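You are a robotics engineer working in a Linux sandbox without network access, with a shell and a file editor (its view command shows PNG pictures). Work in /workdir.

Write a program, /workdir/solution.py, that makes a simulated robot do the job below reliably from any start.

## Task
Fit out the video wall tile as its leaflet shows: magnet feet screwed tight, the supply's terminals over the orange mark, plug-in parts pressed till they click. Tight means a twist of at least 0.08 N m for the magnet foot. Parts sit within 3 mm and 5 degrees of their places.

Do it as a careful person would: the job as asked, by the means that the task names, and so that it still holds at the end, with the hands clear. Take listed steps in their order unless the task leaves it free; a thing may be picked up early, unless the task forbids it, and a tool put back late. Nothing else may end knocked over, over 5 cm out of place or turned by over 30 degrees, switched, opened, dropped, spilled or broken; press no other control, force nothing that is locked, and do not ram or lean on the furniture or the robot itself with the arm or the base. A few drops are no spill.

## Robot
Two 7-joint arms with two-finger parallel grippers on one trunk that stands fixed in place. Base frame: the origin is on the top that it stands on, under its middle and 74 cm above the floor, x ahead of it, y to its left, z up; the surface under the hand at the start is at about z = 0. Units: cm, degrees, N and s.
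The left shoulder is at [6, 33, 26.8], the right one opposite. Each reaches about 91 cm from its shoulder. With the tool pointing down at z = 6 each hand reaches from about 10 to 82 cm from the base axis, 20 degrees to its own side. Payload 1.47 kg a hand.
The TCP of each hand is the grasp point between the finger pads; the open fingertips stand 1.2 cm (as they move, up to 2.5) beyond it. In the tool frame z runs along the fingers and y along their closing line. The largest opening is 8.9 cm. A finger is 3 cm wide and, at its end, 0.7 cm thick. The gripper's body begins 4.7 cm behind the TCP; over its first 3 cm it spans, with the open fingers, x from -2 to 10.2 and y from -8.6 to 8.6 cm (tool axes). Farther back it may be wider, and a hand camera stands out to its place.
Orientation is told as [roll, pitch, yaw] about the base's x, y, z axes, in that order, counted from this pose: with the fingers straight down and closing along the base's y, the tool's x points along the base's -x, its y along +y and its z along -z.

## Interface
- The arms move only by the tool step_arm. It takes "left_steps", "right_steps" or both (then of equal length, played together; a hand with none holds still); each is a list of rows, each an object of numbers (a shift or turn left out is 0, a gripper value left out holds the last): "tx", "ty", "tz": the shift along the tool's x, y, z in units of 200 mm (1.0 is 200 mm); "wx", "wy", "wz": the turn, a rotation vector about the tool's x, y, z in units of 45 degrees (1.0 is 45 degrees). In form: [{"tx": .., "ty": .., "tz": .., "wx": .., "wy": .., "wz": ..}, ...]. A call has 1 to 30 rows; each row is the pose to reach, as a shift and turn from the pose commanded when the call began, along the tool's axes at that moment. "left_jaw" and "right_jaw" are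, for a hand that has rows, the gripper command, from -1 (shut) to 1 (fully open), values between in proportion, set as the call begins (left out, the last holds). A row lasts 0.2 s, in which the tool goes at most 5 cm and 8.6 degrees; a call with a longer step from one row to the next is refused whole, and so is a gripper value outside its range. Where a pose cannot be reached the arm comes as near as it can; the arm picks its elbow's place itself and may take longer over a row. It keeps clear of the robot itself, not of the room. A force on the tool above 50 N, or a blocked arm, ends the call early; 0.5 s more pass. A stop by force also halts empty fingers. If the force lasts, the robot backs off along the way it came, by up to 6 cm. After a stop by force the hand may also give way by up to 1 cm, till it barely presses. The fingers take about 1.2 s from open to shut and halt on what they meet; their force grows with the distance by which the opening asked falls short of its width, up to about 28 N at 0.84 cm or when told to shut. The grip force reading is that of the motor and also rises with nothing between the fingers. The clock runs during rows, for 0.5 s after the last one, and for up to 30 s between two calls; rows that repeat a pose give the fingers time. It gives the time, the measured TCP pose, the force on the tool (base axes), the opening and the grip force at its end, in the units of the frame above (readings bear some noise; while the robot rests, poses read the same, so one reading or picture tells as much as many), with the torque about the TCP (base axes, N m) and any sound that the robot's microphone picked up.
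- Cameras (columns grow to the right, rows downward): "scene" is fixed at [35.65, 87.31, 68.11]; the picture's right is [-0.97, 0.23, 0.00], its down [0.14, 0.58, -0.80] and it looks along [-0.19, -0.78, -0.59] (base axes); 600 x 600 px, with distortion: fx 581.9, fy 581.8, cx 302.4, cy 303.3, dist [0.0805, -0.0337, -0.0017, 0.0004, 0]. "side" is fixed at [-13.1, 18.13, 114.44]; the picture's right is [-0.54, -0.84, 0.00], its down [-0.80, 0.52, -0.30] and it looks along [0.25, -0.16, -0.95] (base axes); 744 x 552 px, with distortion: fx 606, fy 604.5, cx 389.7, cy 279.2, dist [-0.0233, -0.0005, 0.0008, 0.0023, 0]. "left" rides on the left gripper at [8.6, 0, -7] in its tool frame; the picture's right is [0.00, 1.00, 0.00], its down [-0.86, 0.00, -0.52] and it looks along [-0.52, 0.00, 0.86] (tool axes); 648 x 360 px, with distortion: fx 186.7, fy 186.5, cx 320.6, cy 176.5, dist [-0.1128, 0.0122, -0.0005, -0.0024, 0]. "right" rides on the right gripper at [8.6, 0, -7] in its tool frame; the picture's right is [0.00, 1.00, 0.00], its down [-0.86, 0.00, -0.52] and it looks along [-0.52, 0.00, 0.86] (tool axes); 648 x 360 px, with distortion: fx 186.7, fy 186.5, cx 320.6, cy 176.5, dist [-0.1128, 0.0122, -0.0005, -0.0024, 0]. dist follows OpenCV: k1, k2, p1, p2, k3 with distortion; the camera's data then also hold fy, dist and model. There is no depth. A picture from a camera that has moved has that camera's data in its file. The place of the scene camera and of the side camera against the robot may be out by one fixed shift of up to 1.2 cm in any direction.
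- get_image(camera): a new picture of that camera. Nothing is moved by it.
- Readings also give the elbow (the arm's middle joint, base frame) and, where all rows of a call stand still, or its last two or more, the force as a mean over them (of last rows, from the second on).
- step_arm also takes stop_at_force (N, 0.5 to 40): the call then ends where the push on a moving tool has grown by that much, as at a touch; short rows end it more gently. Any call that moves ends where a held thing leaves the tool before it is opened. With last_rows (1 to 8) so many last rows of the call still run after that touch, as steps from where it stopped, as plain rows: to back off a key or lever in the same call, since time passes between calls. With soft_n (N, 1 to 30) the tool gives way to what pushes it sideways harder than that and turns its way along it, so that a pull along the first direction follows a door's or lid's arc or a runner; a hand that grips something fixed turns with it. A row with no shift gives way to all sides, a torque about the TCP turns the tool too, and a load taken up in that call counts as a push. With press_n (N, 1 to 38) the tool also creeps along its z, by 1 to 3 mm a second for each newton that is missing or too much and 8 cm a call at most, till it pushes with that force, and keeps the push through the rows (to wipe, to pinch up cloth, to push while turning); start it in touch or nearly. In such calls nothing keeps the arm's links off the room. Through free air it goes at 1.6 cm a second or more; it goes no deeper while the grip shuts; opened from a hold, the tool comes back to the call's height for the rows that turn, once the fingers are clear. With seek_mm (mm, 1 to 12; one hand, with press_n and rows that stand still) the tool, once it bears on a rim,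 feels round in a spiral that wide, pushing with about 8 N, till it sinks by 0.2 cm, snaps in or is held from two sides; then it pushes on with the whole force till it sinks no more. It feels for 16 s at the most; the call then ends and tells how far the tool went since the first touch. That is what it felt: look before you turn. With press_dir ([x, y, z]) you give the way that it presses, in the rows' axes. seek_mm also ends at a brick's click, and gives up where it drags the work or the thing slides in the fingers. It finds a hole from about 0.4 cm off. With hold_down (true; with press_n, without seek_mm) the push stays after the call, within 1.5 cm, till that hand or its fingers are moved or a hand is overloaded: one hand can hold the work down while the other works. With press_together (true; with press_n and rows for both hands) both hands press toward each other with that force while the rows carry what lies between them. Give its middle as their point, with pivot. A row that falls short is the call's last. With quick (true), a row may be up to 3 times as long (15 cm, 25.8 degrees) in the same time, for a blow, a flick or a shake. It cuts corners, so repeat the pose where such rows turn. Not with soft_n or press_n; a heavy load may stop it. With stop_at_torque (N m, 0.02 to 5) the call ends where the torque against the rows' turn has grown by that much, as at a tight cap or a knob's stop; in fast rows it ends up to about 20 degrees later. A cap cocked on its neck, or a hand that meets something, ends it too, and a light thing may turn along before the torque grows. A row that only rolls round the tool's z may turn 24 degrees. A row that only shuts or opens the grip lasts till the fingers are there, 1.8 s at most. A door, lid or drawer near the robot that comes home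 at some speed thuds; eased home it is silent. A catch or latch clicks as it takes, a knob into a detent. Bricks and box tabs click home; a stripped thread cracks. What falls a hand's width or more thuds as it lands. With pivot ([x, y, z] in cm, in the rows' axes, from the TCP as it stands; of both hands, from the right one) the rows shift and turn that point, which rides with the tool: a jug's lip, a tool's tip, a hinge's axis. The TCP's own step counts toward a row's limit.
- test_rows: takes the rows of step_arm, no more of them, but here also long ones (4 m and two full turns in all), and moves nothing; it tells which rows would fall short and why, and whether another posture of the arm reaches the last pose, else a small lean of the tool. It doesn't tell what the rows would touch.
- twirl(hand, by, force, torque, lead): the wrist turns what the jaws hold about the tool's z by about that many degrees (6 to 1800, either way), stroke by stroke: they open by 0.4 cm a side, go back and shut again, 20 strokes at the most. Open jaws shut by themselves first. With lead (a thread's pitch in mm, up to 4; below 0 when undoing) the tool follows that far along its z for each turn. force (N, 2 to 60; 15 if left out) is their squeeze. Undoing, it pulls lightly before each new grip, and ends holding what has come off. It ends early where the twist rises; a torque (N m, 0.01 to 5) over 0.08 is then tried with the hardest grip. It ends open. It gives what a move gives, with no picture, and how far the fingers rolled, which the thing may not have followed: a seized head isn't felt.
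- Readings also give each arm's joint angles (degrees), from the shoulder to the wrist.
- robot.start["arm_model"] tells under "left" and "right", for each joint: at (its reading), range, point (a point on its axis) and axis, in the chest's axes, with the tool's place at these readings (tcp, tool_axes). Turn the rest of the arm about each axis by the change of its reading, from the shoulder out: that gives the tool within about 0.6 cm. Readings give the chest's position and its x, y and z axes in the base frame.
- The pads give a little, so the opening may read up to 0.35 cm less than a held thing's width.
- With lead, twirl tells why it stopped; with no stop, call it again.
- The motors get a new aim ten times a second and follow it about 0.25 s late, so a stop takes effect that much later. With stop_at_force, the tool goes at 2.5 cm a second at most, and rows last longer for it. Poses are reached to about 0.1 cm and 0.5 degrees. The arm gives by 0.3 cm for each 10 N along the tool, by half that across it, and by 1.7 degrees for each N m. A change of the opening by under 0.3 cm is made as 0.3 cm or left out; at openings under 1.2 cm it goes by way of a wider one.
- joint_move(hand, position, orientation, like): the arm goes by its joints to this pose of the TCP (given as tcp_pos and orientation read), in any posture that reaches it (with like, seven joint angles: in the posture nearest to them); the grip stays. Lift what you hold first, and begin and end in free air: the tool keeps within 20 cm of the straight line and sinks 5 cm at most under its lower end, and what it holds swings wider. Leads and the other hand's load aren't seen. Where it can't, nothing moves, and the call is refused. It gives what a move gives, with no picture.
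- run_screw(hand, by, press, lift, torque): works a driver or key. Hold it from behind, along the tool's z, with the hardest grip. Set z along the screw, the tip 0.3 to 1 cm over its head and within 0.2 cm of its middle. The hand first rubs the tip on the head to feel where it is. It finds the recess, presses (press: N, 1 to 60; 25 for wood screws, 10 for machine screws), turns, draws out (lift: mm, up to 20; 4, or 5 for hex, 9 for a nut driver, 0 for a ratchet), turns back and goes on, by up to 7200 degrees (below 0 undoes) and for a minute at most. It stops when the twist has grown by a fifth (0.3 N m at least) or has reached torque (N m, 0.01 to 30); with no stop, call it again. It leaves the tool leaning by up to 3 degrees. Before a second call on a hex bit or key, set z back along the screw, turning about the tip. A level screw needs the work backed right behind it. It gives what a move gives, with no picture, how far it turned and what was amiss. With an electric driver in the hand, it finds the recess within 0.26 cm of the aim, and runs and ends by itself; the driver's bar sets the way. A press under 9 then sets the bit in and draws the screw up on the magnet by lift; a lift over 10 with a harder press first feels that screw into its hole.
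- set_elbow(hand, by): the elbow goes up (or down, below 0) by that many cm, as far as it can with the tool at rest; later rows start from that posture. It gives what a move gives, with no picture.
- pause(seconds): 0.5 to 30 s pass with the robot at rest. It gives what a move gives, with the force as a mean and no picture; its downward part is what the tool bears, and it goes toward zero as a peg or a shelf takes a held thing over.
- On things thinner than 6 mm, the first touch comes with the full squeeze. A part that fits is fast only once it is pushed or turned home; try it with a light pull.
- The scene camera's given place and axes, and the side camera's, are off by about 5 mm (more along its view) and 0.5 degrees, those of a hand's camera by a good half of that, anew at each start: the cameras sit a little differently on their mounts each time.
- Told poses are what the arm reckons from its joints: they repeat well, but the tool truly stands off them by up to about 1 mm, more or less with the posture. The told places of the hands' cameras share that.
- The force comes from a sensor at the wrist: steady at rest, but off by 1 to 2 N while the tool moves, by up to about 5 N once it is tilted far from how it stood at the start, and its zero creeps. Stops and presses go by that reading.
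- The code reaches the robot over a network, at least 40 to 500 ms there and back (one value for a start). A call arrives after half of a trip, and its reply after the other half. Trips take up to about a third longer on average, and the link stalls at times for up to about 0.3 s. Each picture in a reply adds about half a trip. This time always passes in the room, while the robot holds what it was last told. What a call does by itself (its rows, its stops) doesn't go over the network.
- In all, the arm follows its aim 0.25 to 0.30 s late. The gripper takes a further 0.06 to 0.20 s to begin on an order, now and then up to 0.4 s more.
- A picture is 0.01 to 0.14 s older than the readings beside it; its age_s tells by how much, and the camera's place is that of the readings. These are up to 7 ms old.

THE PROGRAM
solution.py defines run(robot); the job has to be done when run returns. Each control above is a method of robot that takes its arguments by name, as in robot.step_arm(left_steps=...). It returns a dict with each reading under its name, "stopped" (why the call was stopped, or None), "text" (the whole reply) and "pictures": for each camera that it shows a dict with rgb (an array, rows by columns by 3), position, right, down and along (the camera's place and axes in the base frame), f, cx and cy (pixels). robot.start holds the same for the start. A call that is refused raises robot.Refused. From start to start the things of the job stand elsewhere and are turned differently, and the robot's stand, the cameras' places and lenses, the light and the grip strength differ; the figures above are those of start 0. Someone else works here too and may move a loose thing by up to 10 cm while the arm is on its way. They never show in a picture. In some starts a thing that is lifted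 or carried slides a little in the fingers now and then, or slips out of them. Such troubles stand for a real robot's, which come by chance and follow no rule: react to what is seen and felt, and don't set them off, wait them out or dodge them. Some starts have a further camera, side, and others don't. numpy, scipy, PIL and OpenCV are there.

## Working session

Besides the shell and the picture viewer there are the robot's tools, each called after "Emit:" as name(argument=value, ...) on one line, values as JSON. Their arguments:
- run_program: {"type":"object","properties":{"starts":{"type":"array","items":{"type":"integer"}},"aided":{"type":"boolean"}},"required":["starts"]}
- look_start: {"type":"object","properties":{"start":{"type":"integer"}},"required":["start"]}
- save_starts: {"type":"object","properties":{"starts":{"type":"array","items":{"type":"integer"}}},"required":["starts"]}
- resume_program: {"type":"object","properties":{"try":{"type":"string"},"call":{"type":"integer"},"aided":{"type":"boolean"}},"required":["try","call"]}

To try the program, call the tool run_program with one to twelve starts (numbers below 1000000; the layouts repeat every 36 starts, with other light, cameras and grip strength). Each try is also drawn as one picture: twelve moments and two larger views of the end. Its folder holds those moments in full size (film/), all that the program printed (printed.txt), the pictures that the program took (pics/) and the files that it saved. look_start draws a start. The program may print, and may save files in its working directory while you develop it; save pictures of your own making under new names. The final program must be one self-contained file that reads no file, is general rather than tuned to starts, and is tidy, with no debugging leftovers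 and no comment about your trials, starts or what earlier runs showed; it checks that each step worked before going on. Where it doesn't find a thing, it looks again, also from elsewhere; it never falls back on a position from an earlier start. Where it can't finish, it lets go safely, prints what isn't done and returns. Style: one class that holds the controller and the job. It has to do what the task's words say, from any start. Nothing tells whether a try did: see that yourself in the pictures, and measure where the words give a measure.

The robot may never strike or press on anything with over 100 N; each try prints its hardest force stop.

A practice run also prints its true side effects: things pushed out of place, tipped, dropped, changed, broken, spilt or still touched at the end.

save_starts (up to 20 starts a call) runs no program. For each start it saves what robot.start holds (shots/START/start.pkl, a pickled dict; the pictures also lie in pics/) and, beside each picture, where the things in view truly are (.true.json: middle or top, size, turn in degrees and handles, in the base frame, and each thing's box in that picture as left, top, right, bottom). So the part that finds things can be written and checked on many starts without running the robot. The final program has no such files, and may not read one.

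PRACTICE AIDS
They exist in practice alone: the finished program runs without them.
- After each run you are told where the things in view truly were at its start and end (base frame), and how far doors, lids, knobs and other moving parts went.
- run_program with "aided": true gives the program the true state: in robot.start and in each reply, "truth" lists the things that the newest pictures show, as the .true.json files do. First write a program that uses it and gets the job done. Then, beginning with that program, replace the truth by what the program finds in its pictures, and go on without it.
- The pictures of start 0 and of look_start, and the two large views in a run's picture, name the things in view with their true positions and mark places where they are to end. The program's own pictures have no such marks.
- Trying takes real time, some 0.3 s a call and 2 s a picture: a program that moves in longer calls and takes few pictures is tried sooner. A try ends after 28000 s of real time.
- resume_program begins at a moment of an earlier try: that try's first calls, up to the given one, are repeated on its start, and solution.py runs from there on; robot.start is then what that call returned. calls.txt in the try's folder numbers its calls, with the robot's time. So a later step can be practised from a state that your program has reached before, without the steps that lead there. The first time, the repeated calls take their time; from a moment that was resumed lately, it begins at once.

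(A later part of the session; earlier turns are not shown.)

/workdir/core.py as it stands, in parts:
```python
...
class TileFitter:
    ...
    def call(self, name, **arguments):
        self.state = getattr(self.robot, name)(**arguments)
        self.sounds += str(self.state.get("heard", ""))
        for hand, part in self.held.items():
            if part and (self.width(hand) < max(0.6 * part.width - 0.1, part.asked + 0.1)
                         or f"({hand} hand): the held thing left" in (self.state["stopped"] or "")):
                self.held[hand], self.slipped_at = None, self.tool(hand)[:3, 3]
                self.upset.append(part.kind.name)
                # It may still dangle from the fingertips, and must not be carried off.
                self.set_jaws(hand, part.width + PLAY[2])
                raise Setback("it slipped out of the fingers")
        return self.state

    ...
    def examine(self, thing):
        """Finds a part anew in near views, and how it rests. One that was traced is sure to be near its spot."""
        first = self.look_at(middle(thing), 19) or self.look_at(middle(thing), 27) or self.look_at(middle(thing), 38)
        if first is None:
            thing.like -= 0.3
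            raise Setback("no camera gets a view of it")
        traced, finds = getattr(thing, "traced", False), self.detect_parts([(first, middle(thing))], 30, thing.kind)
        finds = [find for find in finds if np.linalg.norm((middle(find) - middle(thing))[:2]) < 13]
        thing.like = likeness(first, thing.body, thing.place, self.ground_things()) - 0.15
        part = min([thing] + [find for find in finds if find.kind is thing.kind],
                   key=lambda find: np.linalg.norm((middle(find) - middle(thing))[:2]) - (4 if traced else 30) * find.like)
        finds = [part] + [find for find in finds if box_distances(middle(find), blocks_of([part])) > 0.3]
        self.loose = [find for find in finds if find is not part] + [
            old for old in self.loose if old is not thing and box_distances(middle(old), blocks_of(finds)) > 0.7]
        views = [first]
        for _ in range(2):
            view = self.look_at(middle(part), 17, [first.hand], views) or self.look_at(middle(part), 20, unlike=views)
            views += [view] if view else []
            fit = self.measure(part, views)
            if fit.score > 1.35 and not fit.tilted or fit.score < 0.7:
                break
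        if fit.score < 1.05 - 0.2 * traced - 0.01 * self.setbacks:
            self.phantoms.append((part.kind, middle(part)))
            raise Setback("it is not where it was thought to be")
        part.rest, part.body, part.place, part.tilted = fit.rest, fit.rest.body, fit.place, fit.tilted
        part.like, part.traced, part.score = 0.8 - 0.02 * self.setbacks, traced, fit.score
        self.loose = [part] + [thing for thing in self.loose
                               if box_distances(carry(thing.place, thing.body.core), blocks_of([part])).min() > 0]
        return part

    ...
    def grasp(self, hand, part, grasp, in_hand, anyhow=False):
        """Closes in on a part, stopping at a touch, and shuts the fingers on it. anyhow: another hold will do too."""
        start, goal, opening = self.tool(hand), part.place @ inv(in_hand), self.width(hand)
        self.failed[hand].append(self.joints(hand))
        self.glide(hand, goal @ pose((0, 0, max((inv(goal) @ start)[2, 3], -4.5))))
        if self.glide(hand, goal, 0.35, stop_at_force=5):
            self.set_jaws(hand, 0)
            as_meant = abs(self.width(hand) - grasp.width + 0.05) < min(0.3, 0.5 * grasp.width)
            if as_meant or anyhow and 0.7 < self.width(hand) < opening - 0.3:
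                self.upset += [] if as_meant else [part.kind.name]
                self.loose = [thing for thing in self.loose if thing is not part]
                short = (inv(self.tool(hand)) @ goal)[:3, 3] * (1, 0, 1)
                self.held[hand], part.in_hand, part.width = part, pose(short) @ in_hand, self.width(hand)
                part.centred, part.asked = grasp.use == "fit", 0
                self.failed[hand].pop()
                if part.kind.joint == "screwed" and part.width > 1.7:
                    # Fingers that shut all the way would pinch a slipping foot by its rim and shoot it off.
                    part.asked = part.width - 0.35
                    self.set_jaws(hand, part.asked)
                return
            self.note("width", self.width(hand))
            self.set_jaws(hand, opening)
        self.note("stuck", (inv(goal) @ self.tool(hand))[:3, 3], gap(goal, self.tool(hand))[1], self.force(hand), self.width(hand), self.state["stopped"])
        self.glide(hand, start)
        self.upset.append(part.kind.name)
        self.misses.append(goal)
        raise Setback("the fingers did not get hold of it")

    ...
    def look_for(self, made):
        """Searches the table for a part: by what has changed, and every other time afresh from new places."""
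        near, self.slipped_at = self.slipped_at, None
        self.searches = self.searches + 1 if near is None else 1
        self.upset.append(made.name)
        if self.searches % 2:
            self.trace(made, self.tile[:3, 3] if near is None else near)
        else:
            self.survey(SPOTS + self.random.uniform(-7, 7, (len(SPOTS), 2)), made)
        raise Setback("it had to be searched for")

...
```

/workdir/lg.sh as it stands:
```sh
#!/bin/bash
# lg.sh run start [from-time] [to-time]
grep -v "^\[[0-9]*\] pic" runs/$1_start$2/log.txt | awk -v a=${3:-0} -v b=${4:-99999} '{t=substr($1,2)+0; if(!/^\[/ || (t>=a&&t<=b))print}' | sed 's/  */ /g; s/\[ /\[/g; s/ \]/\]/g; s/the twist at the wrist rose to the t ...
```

```bash
cd /workdir; for s in 155 156 157 158 159 160 161 162 163 164 166; do echo "== $s"; grep -E "^\[[0-9]+\] [a-z ]+: |no travel|thud|shove " runs/072_start$s/log.txt | sed 's/  */ /g; s/magnet foot/foot/; s/it slipped out of the fingers/SLIP/; s/it had to be searched for/search/; s/it is not where it was thought to be/notthere/; s/the fingers did not get hold of it/nohold/' | cut -c1-60 | tr '\n' ';'; echo; done; ./lg.sh 072 165 900 1500 | grep -v " -- " | cut -c1-150 | head -70
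```

```text
== 155
[323] foot: it is no longer where it was;[453] foot: it does not go into its socket;[519] no travel right True [ 93.27 31.81 1.14 103.12 -24.78 ;[519] foot: there is no free way for the arm;[1945] side lock: it is not in its seat;[1955] side lock: notthere;
== 156
[126] no travel right True [78.6 49.2 0. 66.2 -0. 64.6 33.52;[126] foot: there is no free way for the arm;[492] foot: it does not go into its socket;[497] foot: SLIP;[510] foot: search;[1044] no travel right True [ 78.58 49.19 0. 66.17 -0. 64.65;[1044] foot: there is no free way for the arm;[2007] side lock: it does not go into its socket;[2115] side lock: nohold;
== 157
[144] foot: nohold;[191] no travel left True [ 68.57 22.98 -0. 104.59 0.01 52.4;[191] foot: there is no free way for the arm;
== 158
[791] foot: the arm cannot come down there;[1416] power inlet: SLIP;[1423] power inlet: search;[1890] side lock: it does not go into its socket;[2096] locating pin: SLIP;[2104] locating pin: search;[2334] locating pin: SLIP;[2341] locating pin: search;
== 159
[1459] power inlet: nohold;
== 160
[1123] receiving card: nohold;[1226] hub cover: it does not meet its socket;[1445] power inlet: SLIP;[1449] power inlet: search;
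== 161

== 162
[122] foot: the arm cannot come down there;[576] foot: the arm cannot come down there;
== 163
[1635] locating pin: the fingers had no room to take it;[1827] shove right push [-10. 0. 0.] -15.03 [ 0. 0. -1.];[1853] locating pin: the fingers had no room to take it;[1868] locating pin: notthere;
== 164
[496] foot: it is not in its seat;[508] foot: notthere;[1368] hub board: SLIP;[1450] hub board: search;[1919] power inlet: SLIP;[1924] power inlet: search;[1946] power inlet: nohold;[2534] locating pin: SLIP;[2546] locating pin: search;
== 166
[1353] power outlet: SLIP;[1362] power outlet: search;[1627] side lock: it does not go into its socket;
[1008] turned 2128.0 tight 
[1008] at [-0.04 -0.01 -0.09]
[1011] foot fitted
[1024] measured 0 [35.96 -21.53 0.85] [1.35 1.05 1.01] 0.0
[1034] take left fit 4.6 6.1 [0.11 0.21] 0.74 0.46 0.0
[1054] TRUE left [0.04 -0. -0.05] tilt 1 0.36
[1054] in hand [0.08 0.01] -1.45 0.5 0.49
[1061] rim -0.09
[1067] probe [0. 0.] [0.07 -0.01] 0.36 0.36
[1074] push [-3.6 1.8 26.4] snap 0.14 [-0.02 0.] 8
[1075] at [-0.06 0.04 -0.02]
[1079] hub board fitted
[1096] measured 0 [16.4 -34.28 0.76] [1.59 1.59 0.86] 0.0
[1108] receiving card: the arm cannot come down there
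[1108] sidestep left 2.2 3.91
[1124] measured 0 [16.4 -34.27 0.75] [1.58 1.57 0.85] 0.0
[1136] receiving card: the arm cannot come down there
[1136] sidestep left 3.52 3.9
[1152] measured 0 [16.39 -34.26 0.72] [1.59 1.58 0.77] 0.0
[1164] receiving card: the arm cannot come down there
[1179] measured 0 [16.4 -34.29 0.76] [1.53 1.25 0.68] 0.0
[1198] receiving card: the arm cannot come down there
[1212] measured 0 [16.42 -34.3 0.77] [1.38 1.1 0.56] 0.0
[1212] shove left push [-7. -12.12 0.] -14.12 [0. 0. -1.]
[1260] > step_arm l stop_at_force=8 tcp [18.95 -31.31 2.8] F [-0.1 0.3 0.4] mean None M [-0.07 -0.01 0.] w 0.0 | {'left hand out of reach, approached 
[1261] shoved [-0.83 -1.46 0.37]
[1262] > step_arm l tcp [19.09 -31.05 7.29] F [0. 0.3 0.] mean None M [-0.07 -0.01 0.] w 0.0 | {'left hand out of reach, approached as far as the arm 
[1262] receiving card: the fingers had no room to take it
[1262] sidestep right 3.04 1.4
[1269] sidestep left 0.69 3.73
[1370] traced [15.3 -35.6 0.8 1.14] [19.8 -33.1 0.8 0.67]
[1370] receiving card: it had to be searched for
[1381] measured 0 [15.73 -35.58 0.77] [1.38 1.12 0.61] 0.0
[1408] receiving card: the arm cannot come down there
[1408] sidestep left 1.95 3.3
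[1427] measured 0 [15.69 -35.52 0.76] [1.64 1.63 0.87] 0.0
[1450] receiving card: the arm cannot come down there
[1450] sidestep right 2.81 3.93
[1471] measured 0 [20.25 -33.63 0.77] [0.44 0.25 0.23] 0.0
[1471] receiving card: it is not where it was thought to be
[1471] sidestep left 3.23 3.94
[1488] measured 0 [15.69 -35.52 0.76] [1.62 1.61 0.87] 0.0
```

```bash
cd /workdir; ls; wc -l src/*; ls runs | tail -15
```

```text
base.py
build.py
caps.py
cn.py
core.py
crop.py
dev.py
dl.sh
e1.py
e2.py
e3.py
e4.py
e5.py
e6.py
ed.py
exp_common.py
fake.py
job.py
job2.py
job3.py
job4.py
job5.py
job6.py
kin.py
lay.py
lg.sh
ll.sh
mon.sh
mon.txt
mont.py
ov.py
p1.py
p2.py
p3.py
pics
plotlay.py
rect.py
reh.txt
runs
sb.sh
shots
show.py
solution.py
solution_safe1.py
src
src_bak1
src_bak2
src_bak3
src_bak4
src_bak5
src_bak6
src_bak7
src_bak8
src_bak9
st.py
start0
t1.py
t10.py
t11.py
t12.py
t13.py
t14.py
t15.py
t16.py
t17.py
t18.py
t19.py
t2.py
t20.py
t21.py
t22.py
t3.py
t30.py
t31.py
t32.py
t33.py
t34.py
t4.py
t40.py
t41.py
t42.py
t43.py
t44.py
t45.py
t46.py
t47.py
t48.py
t49.py
t5.py
t50.py
t51.py
t52.py
t53.py
t54.py
t55.py
t56.py
t57.py
t58.py
t59.py
t6.py
t60.py
t61.py
t62.py
t63.py
t64.py
t65.py
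t66.py
t7.py
t70.py
t71.py
t72.py
t73.py
t74.py
t75.py
t76.py
t77.py
t8.py
t9.py
tab.py
tilefit.py
tr.py
v
variant.txt
vt.py
world.py
   160 src/a_head.py
   314 src/b_vision.py
   200 src/c_things.py
    27 src/e_class.py
   371 src/f_motion.py
   102 src/g_look.py
   196 src/h_find.py
   175 src/i_plan.py
   173 src/j_hand.py
   218 src/k_fit.py
   161 src/l_job.py
  2097 total
069_start1
070_start9
071_start13
072_start155
072_start156
072_start157
072_start158
072_start159
072_start160
072_start161
072_start162
072_start163
072_start164
072_start165
072_start166
```

```bash
cd /workdir; cat src/i_plan.py
```

```text
    # ------------------------------------------------------------------ planning

    def surroundings(self, point, part, within=16):
        """The blocks that a hand at work on a part near a point has to keep off."""
        things = self.ground_things() + self.others(part)
        return self.room() + [item for item in blocks_of(things) if box_distances(point, [item]) < within]

    def hand_gaps(self, tools, openings, blocks):
        """Gaps between the empty hand, at some poses and openings, and some blocks or the table."""
        gaps = np.zeros(len(tools))
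        for opening in set(openings):
            balls, chosen = self.hand_spheres(None, opening), openings == opening
            centres = balls[:, :3] @ tools[chosen, :3, :3].transpose(0, 2, 1) + tools[chosen, None, :3, 3]
            room = np.minimum(box_distances(centres, blocks), centres[..., 2] + 0.7) - balls[:, 3]
            gaps[chosen] = np.where((centres[..., 2] - balls[:, 3]).min(1) > 0, room.min(1), -1)
        return gaps

    def approaches(self, part, place, choices, hands=HANDS, besides=(), turns=None):
        """The ways to come down on a part at a place with some grasps, the best first. besides: things yet to come."""
        pairs = [(grasp, turn @ grasp.pose) for grasp in choices for turn in turns or part.kind.turns]
        pairs = [pair for pair in pairs if (place @ pair[1])[2, 2] < -0.65]
        if not pairs:
            return []
        tools, widths = place @ np.array([pair[1] for pair in pairs]), np.array([pair[0].width for pair in pairs])
        blocks, ways = self.surroundings(place[:3, 3], part) + blocks_of(besides), []
        tall = [item for item in self.room() if box_distances(place[:3, 3], [item]) < 20]
        shut = self.hand_gaps(tools, widths, blocks)
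        worth = np.array([np.minimum.reduce(
            [shut, np.full(len(tools), 0.3 * play), self.hand_gaps(tools, widths + play, blocks)]
            + [self.hand_gaps(tools @ pose((0, 0, -up)), widths + play, tall) for up in (2, 4, 6) if tall]) for play in PLAY])
        free = np.flatnonzero(worth.max(0) > -0.02)
        missed = sum((np.linalg.norm(tools[free, :3, 3] - tool[:3, 3], axis=1) < 0.6)
                     & (np.abs(tools[free, :3, 1] @ tool[:3, 1]) > 0.95) for tool in self.misses)
        screwing = part.kind.joint == "screwed" and any(gap(place, self.tile @ seat)[0] < 1 for seat in part.kind.seats)
        for hand in hands if len(free) else ():
            low, reached = self.postures(hand, tools[free], LOW_FLIPS if screwing else FLIPS)
            high, also = self.inverse(hand, tools[free] @ HOVER, low)
            own, room = np.min([(self.best_clearance(hand, joints, 4), self.room_clearance(hand, joints, self.room(), 4))
                                for joints in (low, high)], axis=0)
            cost = (np.maximum(self.strain(low), self.strain(high)) + np.maximum(2.5 - room, 0) + 6 * (room < 0.3)
                    + (1 + 0.3 * self.setbacks) * np.maximum(2 - own, 0) ** 2
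                    + 6 * (0.45 - worth[:, free].max(0)) + np.degrees(np.arccos(-tools[free, 2, 2].clip(-1, 1))) / 15
                    + 4 * self.failures_near(hand, high) + 3 * missed)
            if screwing:
                # The wrist needs room to turn on, and has less where it is flipped over.
                cost += np.maximum(np.sign(self.arms[hand].axes[6, 2]) * low[:, 6], 0) / 80 + 4 * (np.abs(low[:, 4]) > 90)
            for row in np.flatnonzero(reached & also & (room > -0.2) & (own > -0.6) & (np.abs(high - low).max(1) < 35)):
                grasp, turned = pairs[free[row]]
                ways.append(Record(hand=hand, grasp=grasp, pose=turned, joints=high[row], cost=cost[row] + grasp.cost,
                                   opening=grasp.width + PLAY[worth[:, free[row]].argmax()]))
        return sorted(ways, key=lambda way: way.cost)

    def plan(self, part, aside=False):
        """How to take a part up, and how it is then fitted or where it is laid down first; or None."""
        def meant_to(*uses):
            return [grasp for grasp in part.kind.grasps if grasp.use in uses]

        def straight(place):
            plans = [Record(way=way, fit=fit, relay=None, cost=way.cost + fit.cost)
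                     for way in self.approaches(part, place, meant_to("fit", "give"))[:60] for fit in fits
                     if (fit.grasp is way.grasp and fit.hand == way.hand
                         or way.grasp.use == "give" and fit.hand != way.hand and not fit.grasp.cost)]
            return min(plans, key=lambda plan: plan.cost, default=Record(cost=np.inf))

        fits = list({(id(seat), way.hand, id(way.grasp)): way for seat in self.free_seats(part.kind) for way in
                     self.approaches(part, self.tile @ seat, meant_to("fit"))[::-1]}.values())
        best, least = straight(part.place), min((fit.cost for fit in fits), default=0)
        best.cost += np.inf if aside else 8 * part.tilted
        takes = self.approaches(part, part.place, meant_to("move", "give")) if best.cost > least + 4 else []
        takes = sorted({(way.hand, id(way.grasp)): way for way in takes[::-1]}.values(), key=lambda way: way.cost)[:12]
        # A foot topples when it is stood on the table, so it goes to its socket however it is held.
        topples = part.kind.joint == "screwed" and part.rest is not part.kind.rests[1] and part.rest.pose[2, 2] > 0
        for way, seat in itertools.product(takes[:8] * bool(topples), self.free_seats(part.kind)):
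            for fit in self.approaches(part, self.tile @ seat, [way.grasp], [way.hand])[:1]:
                if way.cost + fit.cost + 2 < best.cost:
                    best = Record(way=way, fit=fit, relay=None, cost=way.cost + fit.cost + 2)
        for place in self.free_places(part) if takes and not (topples and np.isfinite(best.cost)) else ():
            later = straight(place).cost
            for put in self.approaches(part, place, [way.grasp for way in takes]) if later < least + 3 else []:
                way = next((way for way in takes if way.hand == put.hand and way.grasp is put.grasp), None)
                if way and way.cost + put.cost + later + 2 < best.cost:
                    best = Record(way=way, relay=place, cost=way.cost + put.cost + later + 2)
            if best.cost < takes[0].cost + takes[0].grasp.cost + least + 4:
                break
        return best if np.isfinite(best.cost) else None

    def free_places(self, part):
        """Poses on the open table where a part may be laid down as it rests now, the handiest first."""
        points = np.array([(x, y, 0.0) for x in range(6, 62, 2) for y in range(-60, 50, 2)])
        turns = [flat(0, 0, 0, yaw) @ part.rest.pose for yaw in range(0, part.rest.period or 1, 45)]
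        points = points[self.on_bench(points) & (carry(inv(self.tile), points)[:, 1] < 38)]
        outlines = points[:, None, None] + np.array([carry(turn, part.kind.balls[:, :3]) for turn in turns]) * (1, 1, 0)
        things = self.ground_things() + self.others(part)
        reaches = np.array([np.linalg.norm(outlines - arm.points[0] * (1, 1, 0), axis=-1) for arm in self.arms.values()])
        room = np.minimum.reduce([box_distances(outlines + (0, 0, 0.3), self.room() + blocks_of(things)), reaches.min(0) - 10,
                                  np.linalg.norm(outlines, axis=-1) - 7]).min(-1) - part.kind.balls[0, 3]
        cost = np.where(room > 1, np.abs(reaches.mean(-1) - 42).sum(0) / 10 - np.minimum(room, 5), np.inf)
        for _ in range(8):
            best = cost.min(1).argmin()
            for turn in np.argsort(cost[best]):
                if np.isfinite(cost[best, turn]):
                    yield pose(points[best]) @ turns[turn]
            cost[np.linalg.norm(points - points[best], axis=1) < 8] = np.inf

    def shoves(self, part):
        """Ways to move a part with the shut fingertips to where it has more room: from behind, or dragged by its top."""
        centre, outline = middle(part), carry(part.place, part.body.points)
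        lowest, blocks = outline[:, 2].min(), self.surroundings(centre, part, 30)
        floor = next((level for level in (0, 2.4) if abs(lowest - level) < 0.35), lowest)
        outline[:, 2] += floor - lowest
        walls = [(to_box, half) for to_box, half in blocks if inv(to_box)[2, 3] + np.abs(to_box[:3, 2]) @ half > floor + 0.3]
        posts = np.array([arm.points[0] for arm in self.arms.values()] + [np.zeros(3)])[:, :2]
        column, lengths = centre + np.outer(np.arange(2, 14, 2), Z), np.r_[0:8, 8:26:2]
        ring = [(*centre[:2], floor + 0.6) + rot("z", yaw) @ X * (part.body.radius + 1.5) for yaw in range(0, 360, 20)]

        def room(shift):
            """The gap round the part, and how open it lies to a hand from above and from the sides."""
            around = box_distances(outline + shift, walls).min()
            above = min(around, box_distances(column + shift, walls).min() - 3,
                        np.linalg.norm((outline + shift)[:, None, :2] - posts, axis=-1).min() - 7.5, 4)
            return around, above + 5 * np.mean(box_distances(ring + shift, walls) > 0.3)

        options = []
        for yaw in range(0, 360, 30):
            place = flat(*centre[:2], floor, yaw)
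            shifts = np.outer(lengths, place[:3, 0])
            around, gains = np.array([room(shift) for shift in shifts]).T
            possible = (lengths > 0) & (np.minimum.accumulate(around) > min(around[0], 0) - 0.15)
            possible &= (floor > 2) | self.on_bench(centre + shifts + 4 * place[:3, 0])
            gains = 4 * np.tanh((gains - gains[0]) / 4) + 0.3 * np.minimum(lengths, 3) - 0.02 * lengths
            gains[~possible] = -np.inf
            own = carry(inv(place), outline)
            crest = own[own[:, 2] > own[:, 2].max() - 0.1].mean(0)
            tips = [tip for turn in PRODS for tip in prods(turn, own[:, 0].min(), crest)]
            ways = self.approaches(part, place, tips, turns=[np.eye(4)]) if gains.max() > -0.5 else []
            if ways:
                paths = np.array([pose(shift) @ place @ way.pose for way in ways for shift in shifts])
                gaps = self.hand_gaps(paths, np.zeros(len(paths)), blocks).reshape(len(ways), -1)
                worth = np.where(np.minimum.accumulate(gaps, axis=1) > -0.03, gains, -np.inf)
                options += [Record(way=way, place=place, shift=shifts[row.argmax()], cost=way.cost - 4 * row.max())
                            for way, row in zip(ways, worth) if row.max() > -0.5]
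        return sorted(options, key=lambda option: option.cost)

    def meeting(self, giver, fit):
        """Postures in which one hand holds its part out and the other can take it as it is to be fitted."""
        part, taker = self.held[giver], OTHER[giver]
        takes = [part.in_hand @ turn @ fit.grasp.pose for turn in part.kind.turns]
        across = min(abs(take[1, 1]) for take in takes) + 0.05
        takes = [take for take in takes if abs(take[1, 1]) < across]
        toward = 90 if giver == "right" else -90
        turns = [rot("z", toward + yaw) @ rot("y", -lean) @ DOWN @ rot("z", spin)
                 for yaw in range(-60, 61, 20) for lean in (30, 45, 60, 75, 90) for spin in range(0, 360, 90)]
        points = np.array(list(itertools.product((18, 24, 30, 38, 46), range(-24, 25, 8), (9, 12, 15))))
        over_tile = np.clip(17 - np.abs(carry(inv(self.tile), points)[:, :2]).max(1), 0, 4) / 3
        extras = over_tile + np.abs(points[:, 1]) / 40 + points[:, 2] / 4
        on_stud = 2 * (part.kind.joint == "screwed")
        pairs = [(pose(point, turn) @ pose(-part.in_hand[:3, 3]), take, extra + on_stud * (turn[2] @ part.in_hand[:3, 2] > 0.6))
                 for turn in turns for take in takes
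                 if (turn @ take[:3, 2])[2] < 0.1 for point, extra in zip(points, extras)]
        pairs = [pairs[index] for index in self.random.permutation(len(pairs))[:1500]]
        gives, takes, cost = (np.array(values) for values in zip(*pairs))
        giving, reached = self.postures(giver, gives)
        taking, also = self.postures(taker, gives @ takes @ STAND_OFF[0])
        closed, near = self.inverse(taker, gives @ takes, taking)
        kept = np.flatnonzero(reached & also & near & (np.abs(closed - taking).max(1) < 25))
        width, blocks = fit.grasp.width + PLAY[0], self.obstacles()
        room = np.minimum.reduce([self.room_clearance(giver, giving[kept], blocks),
                                  self.clearance(taker, taking[kept], blocks, width, giving[kept]),
                                  self.robot_clearance(giver, giving[kept], None, taking[kept]),
                                  self.room_clearance(taker, closed[kept], blocks, width)])
        cost = (cost[kept] + self.strain(giving[kept]) + self.strain(taking[kept]) + self.strain(closed[kept])
                + np.maximum(3 - room, 0) + np.where(room > 1, 0, np.inf))
        return [Record(give=gives[kept[row]], take=takes[kept[row]], giving=giving[kept[row]], taking=taking[kept[row]],
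                       cost=cost[row]) for row in np.argsort(cost)[:6] if np.isfinite(cost[row])]
```

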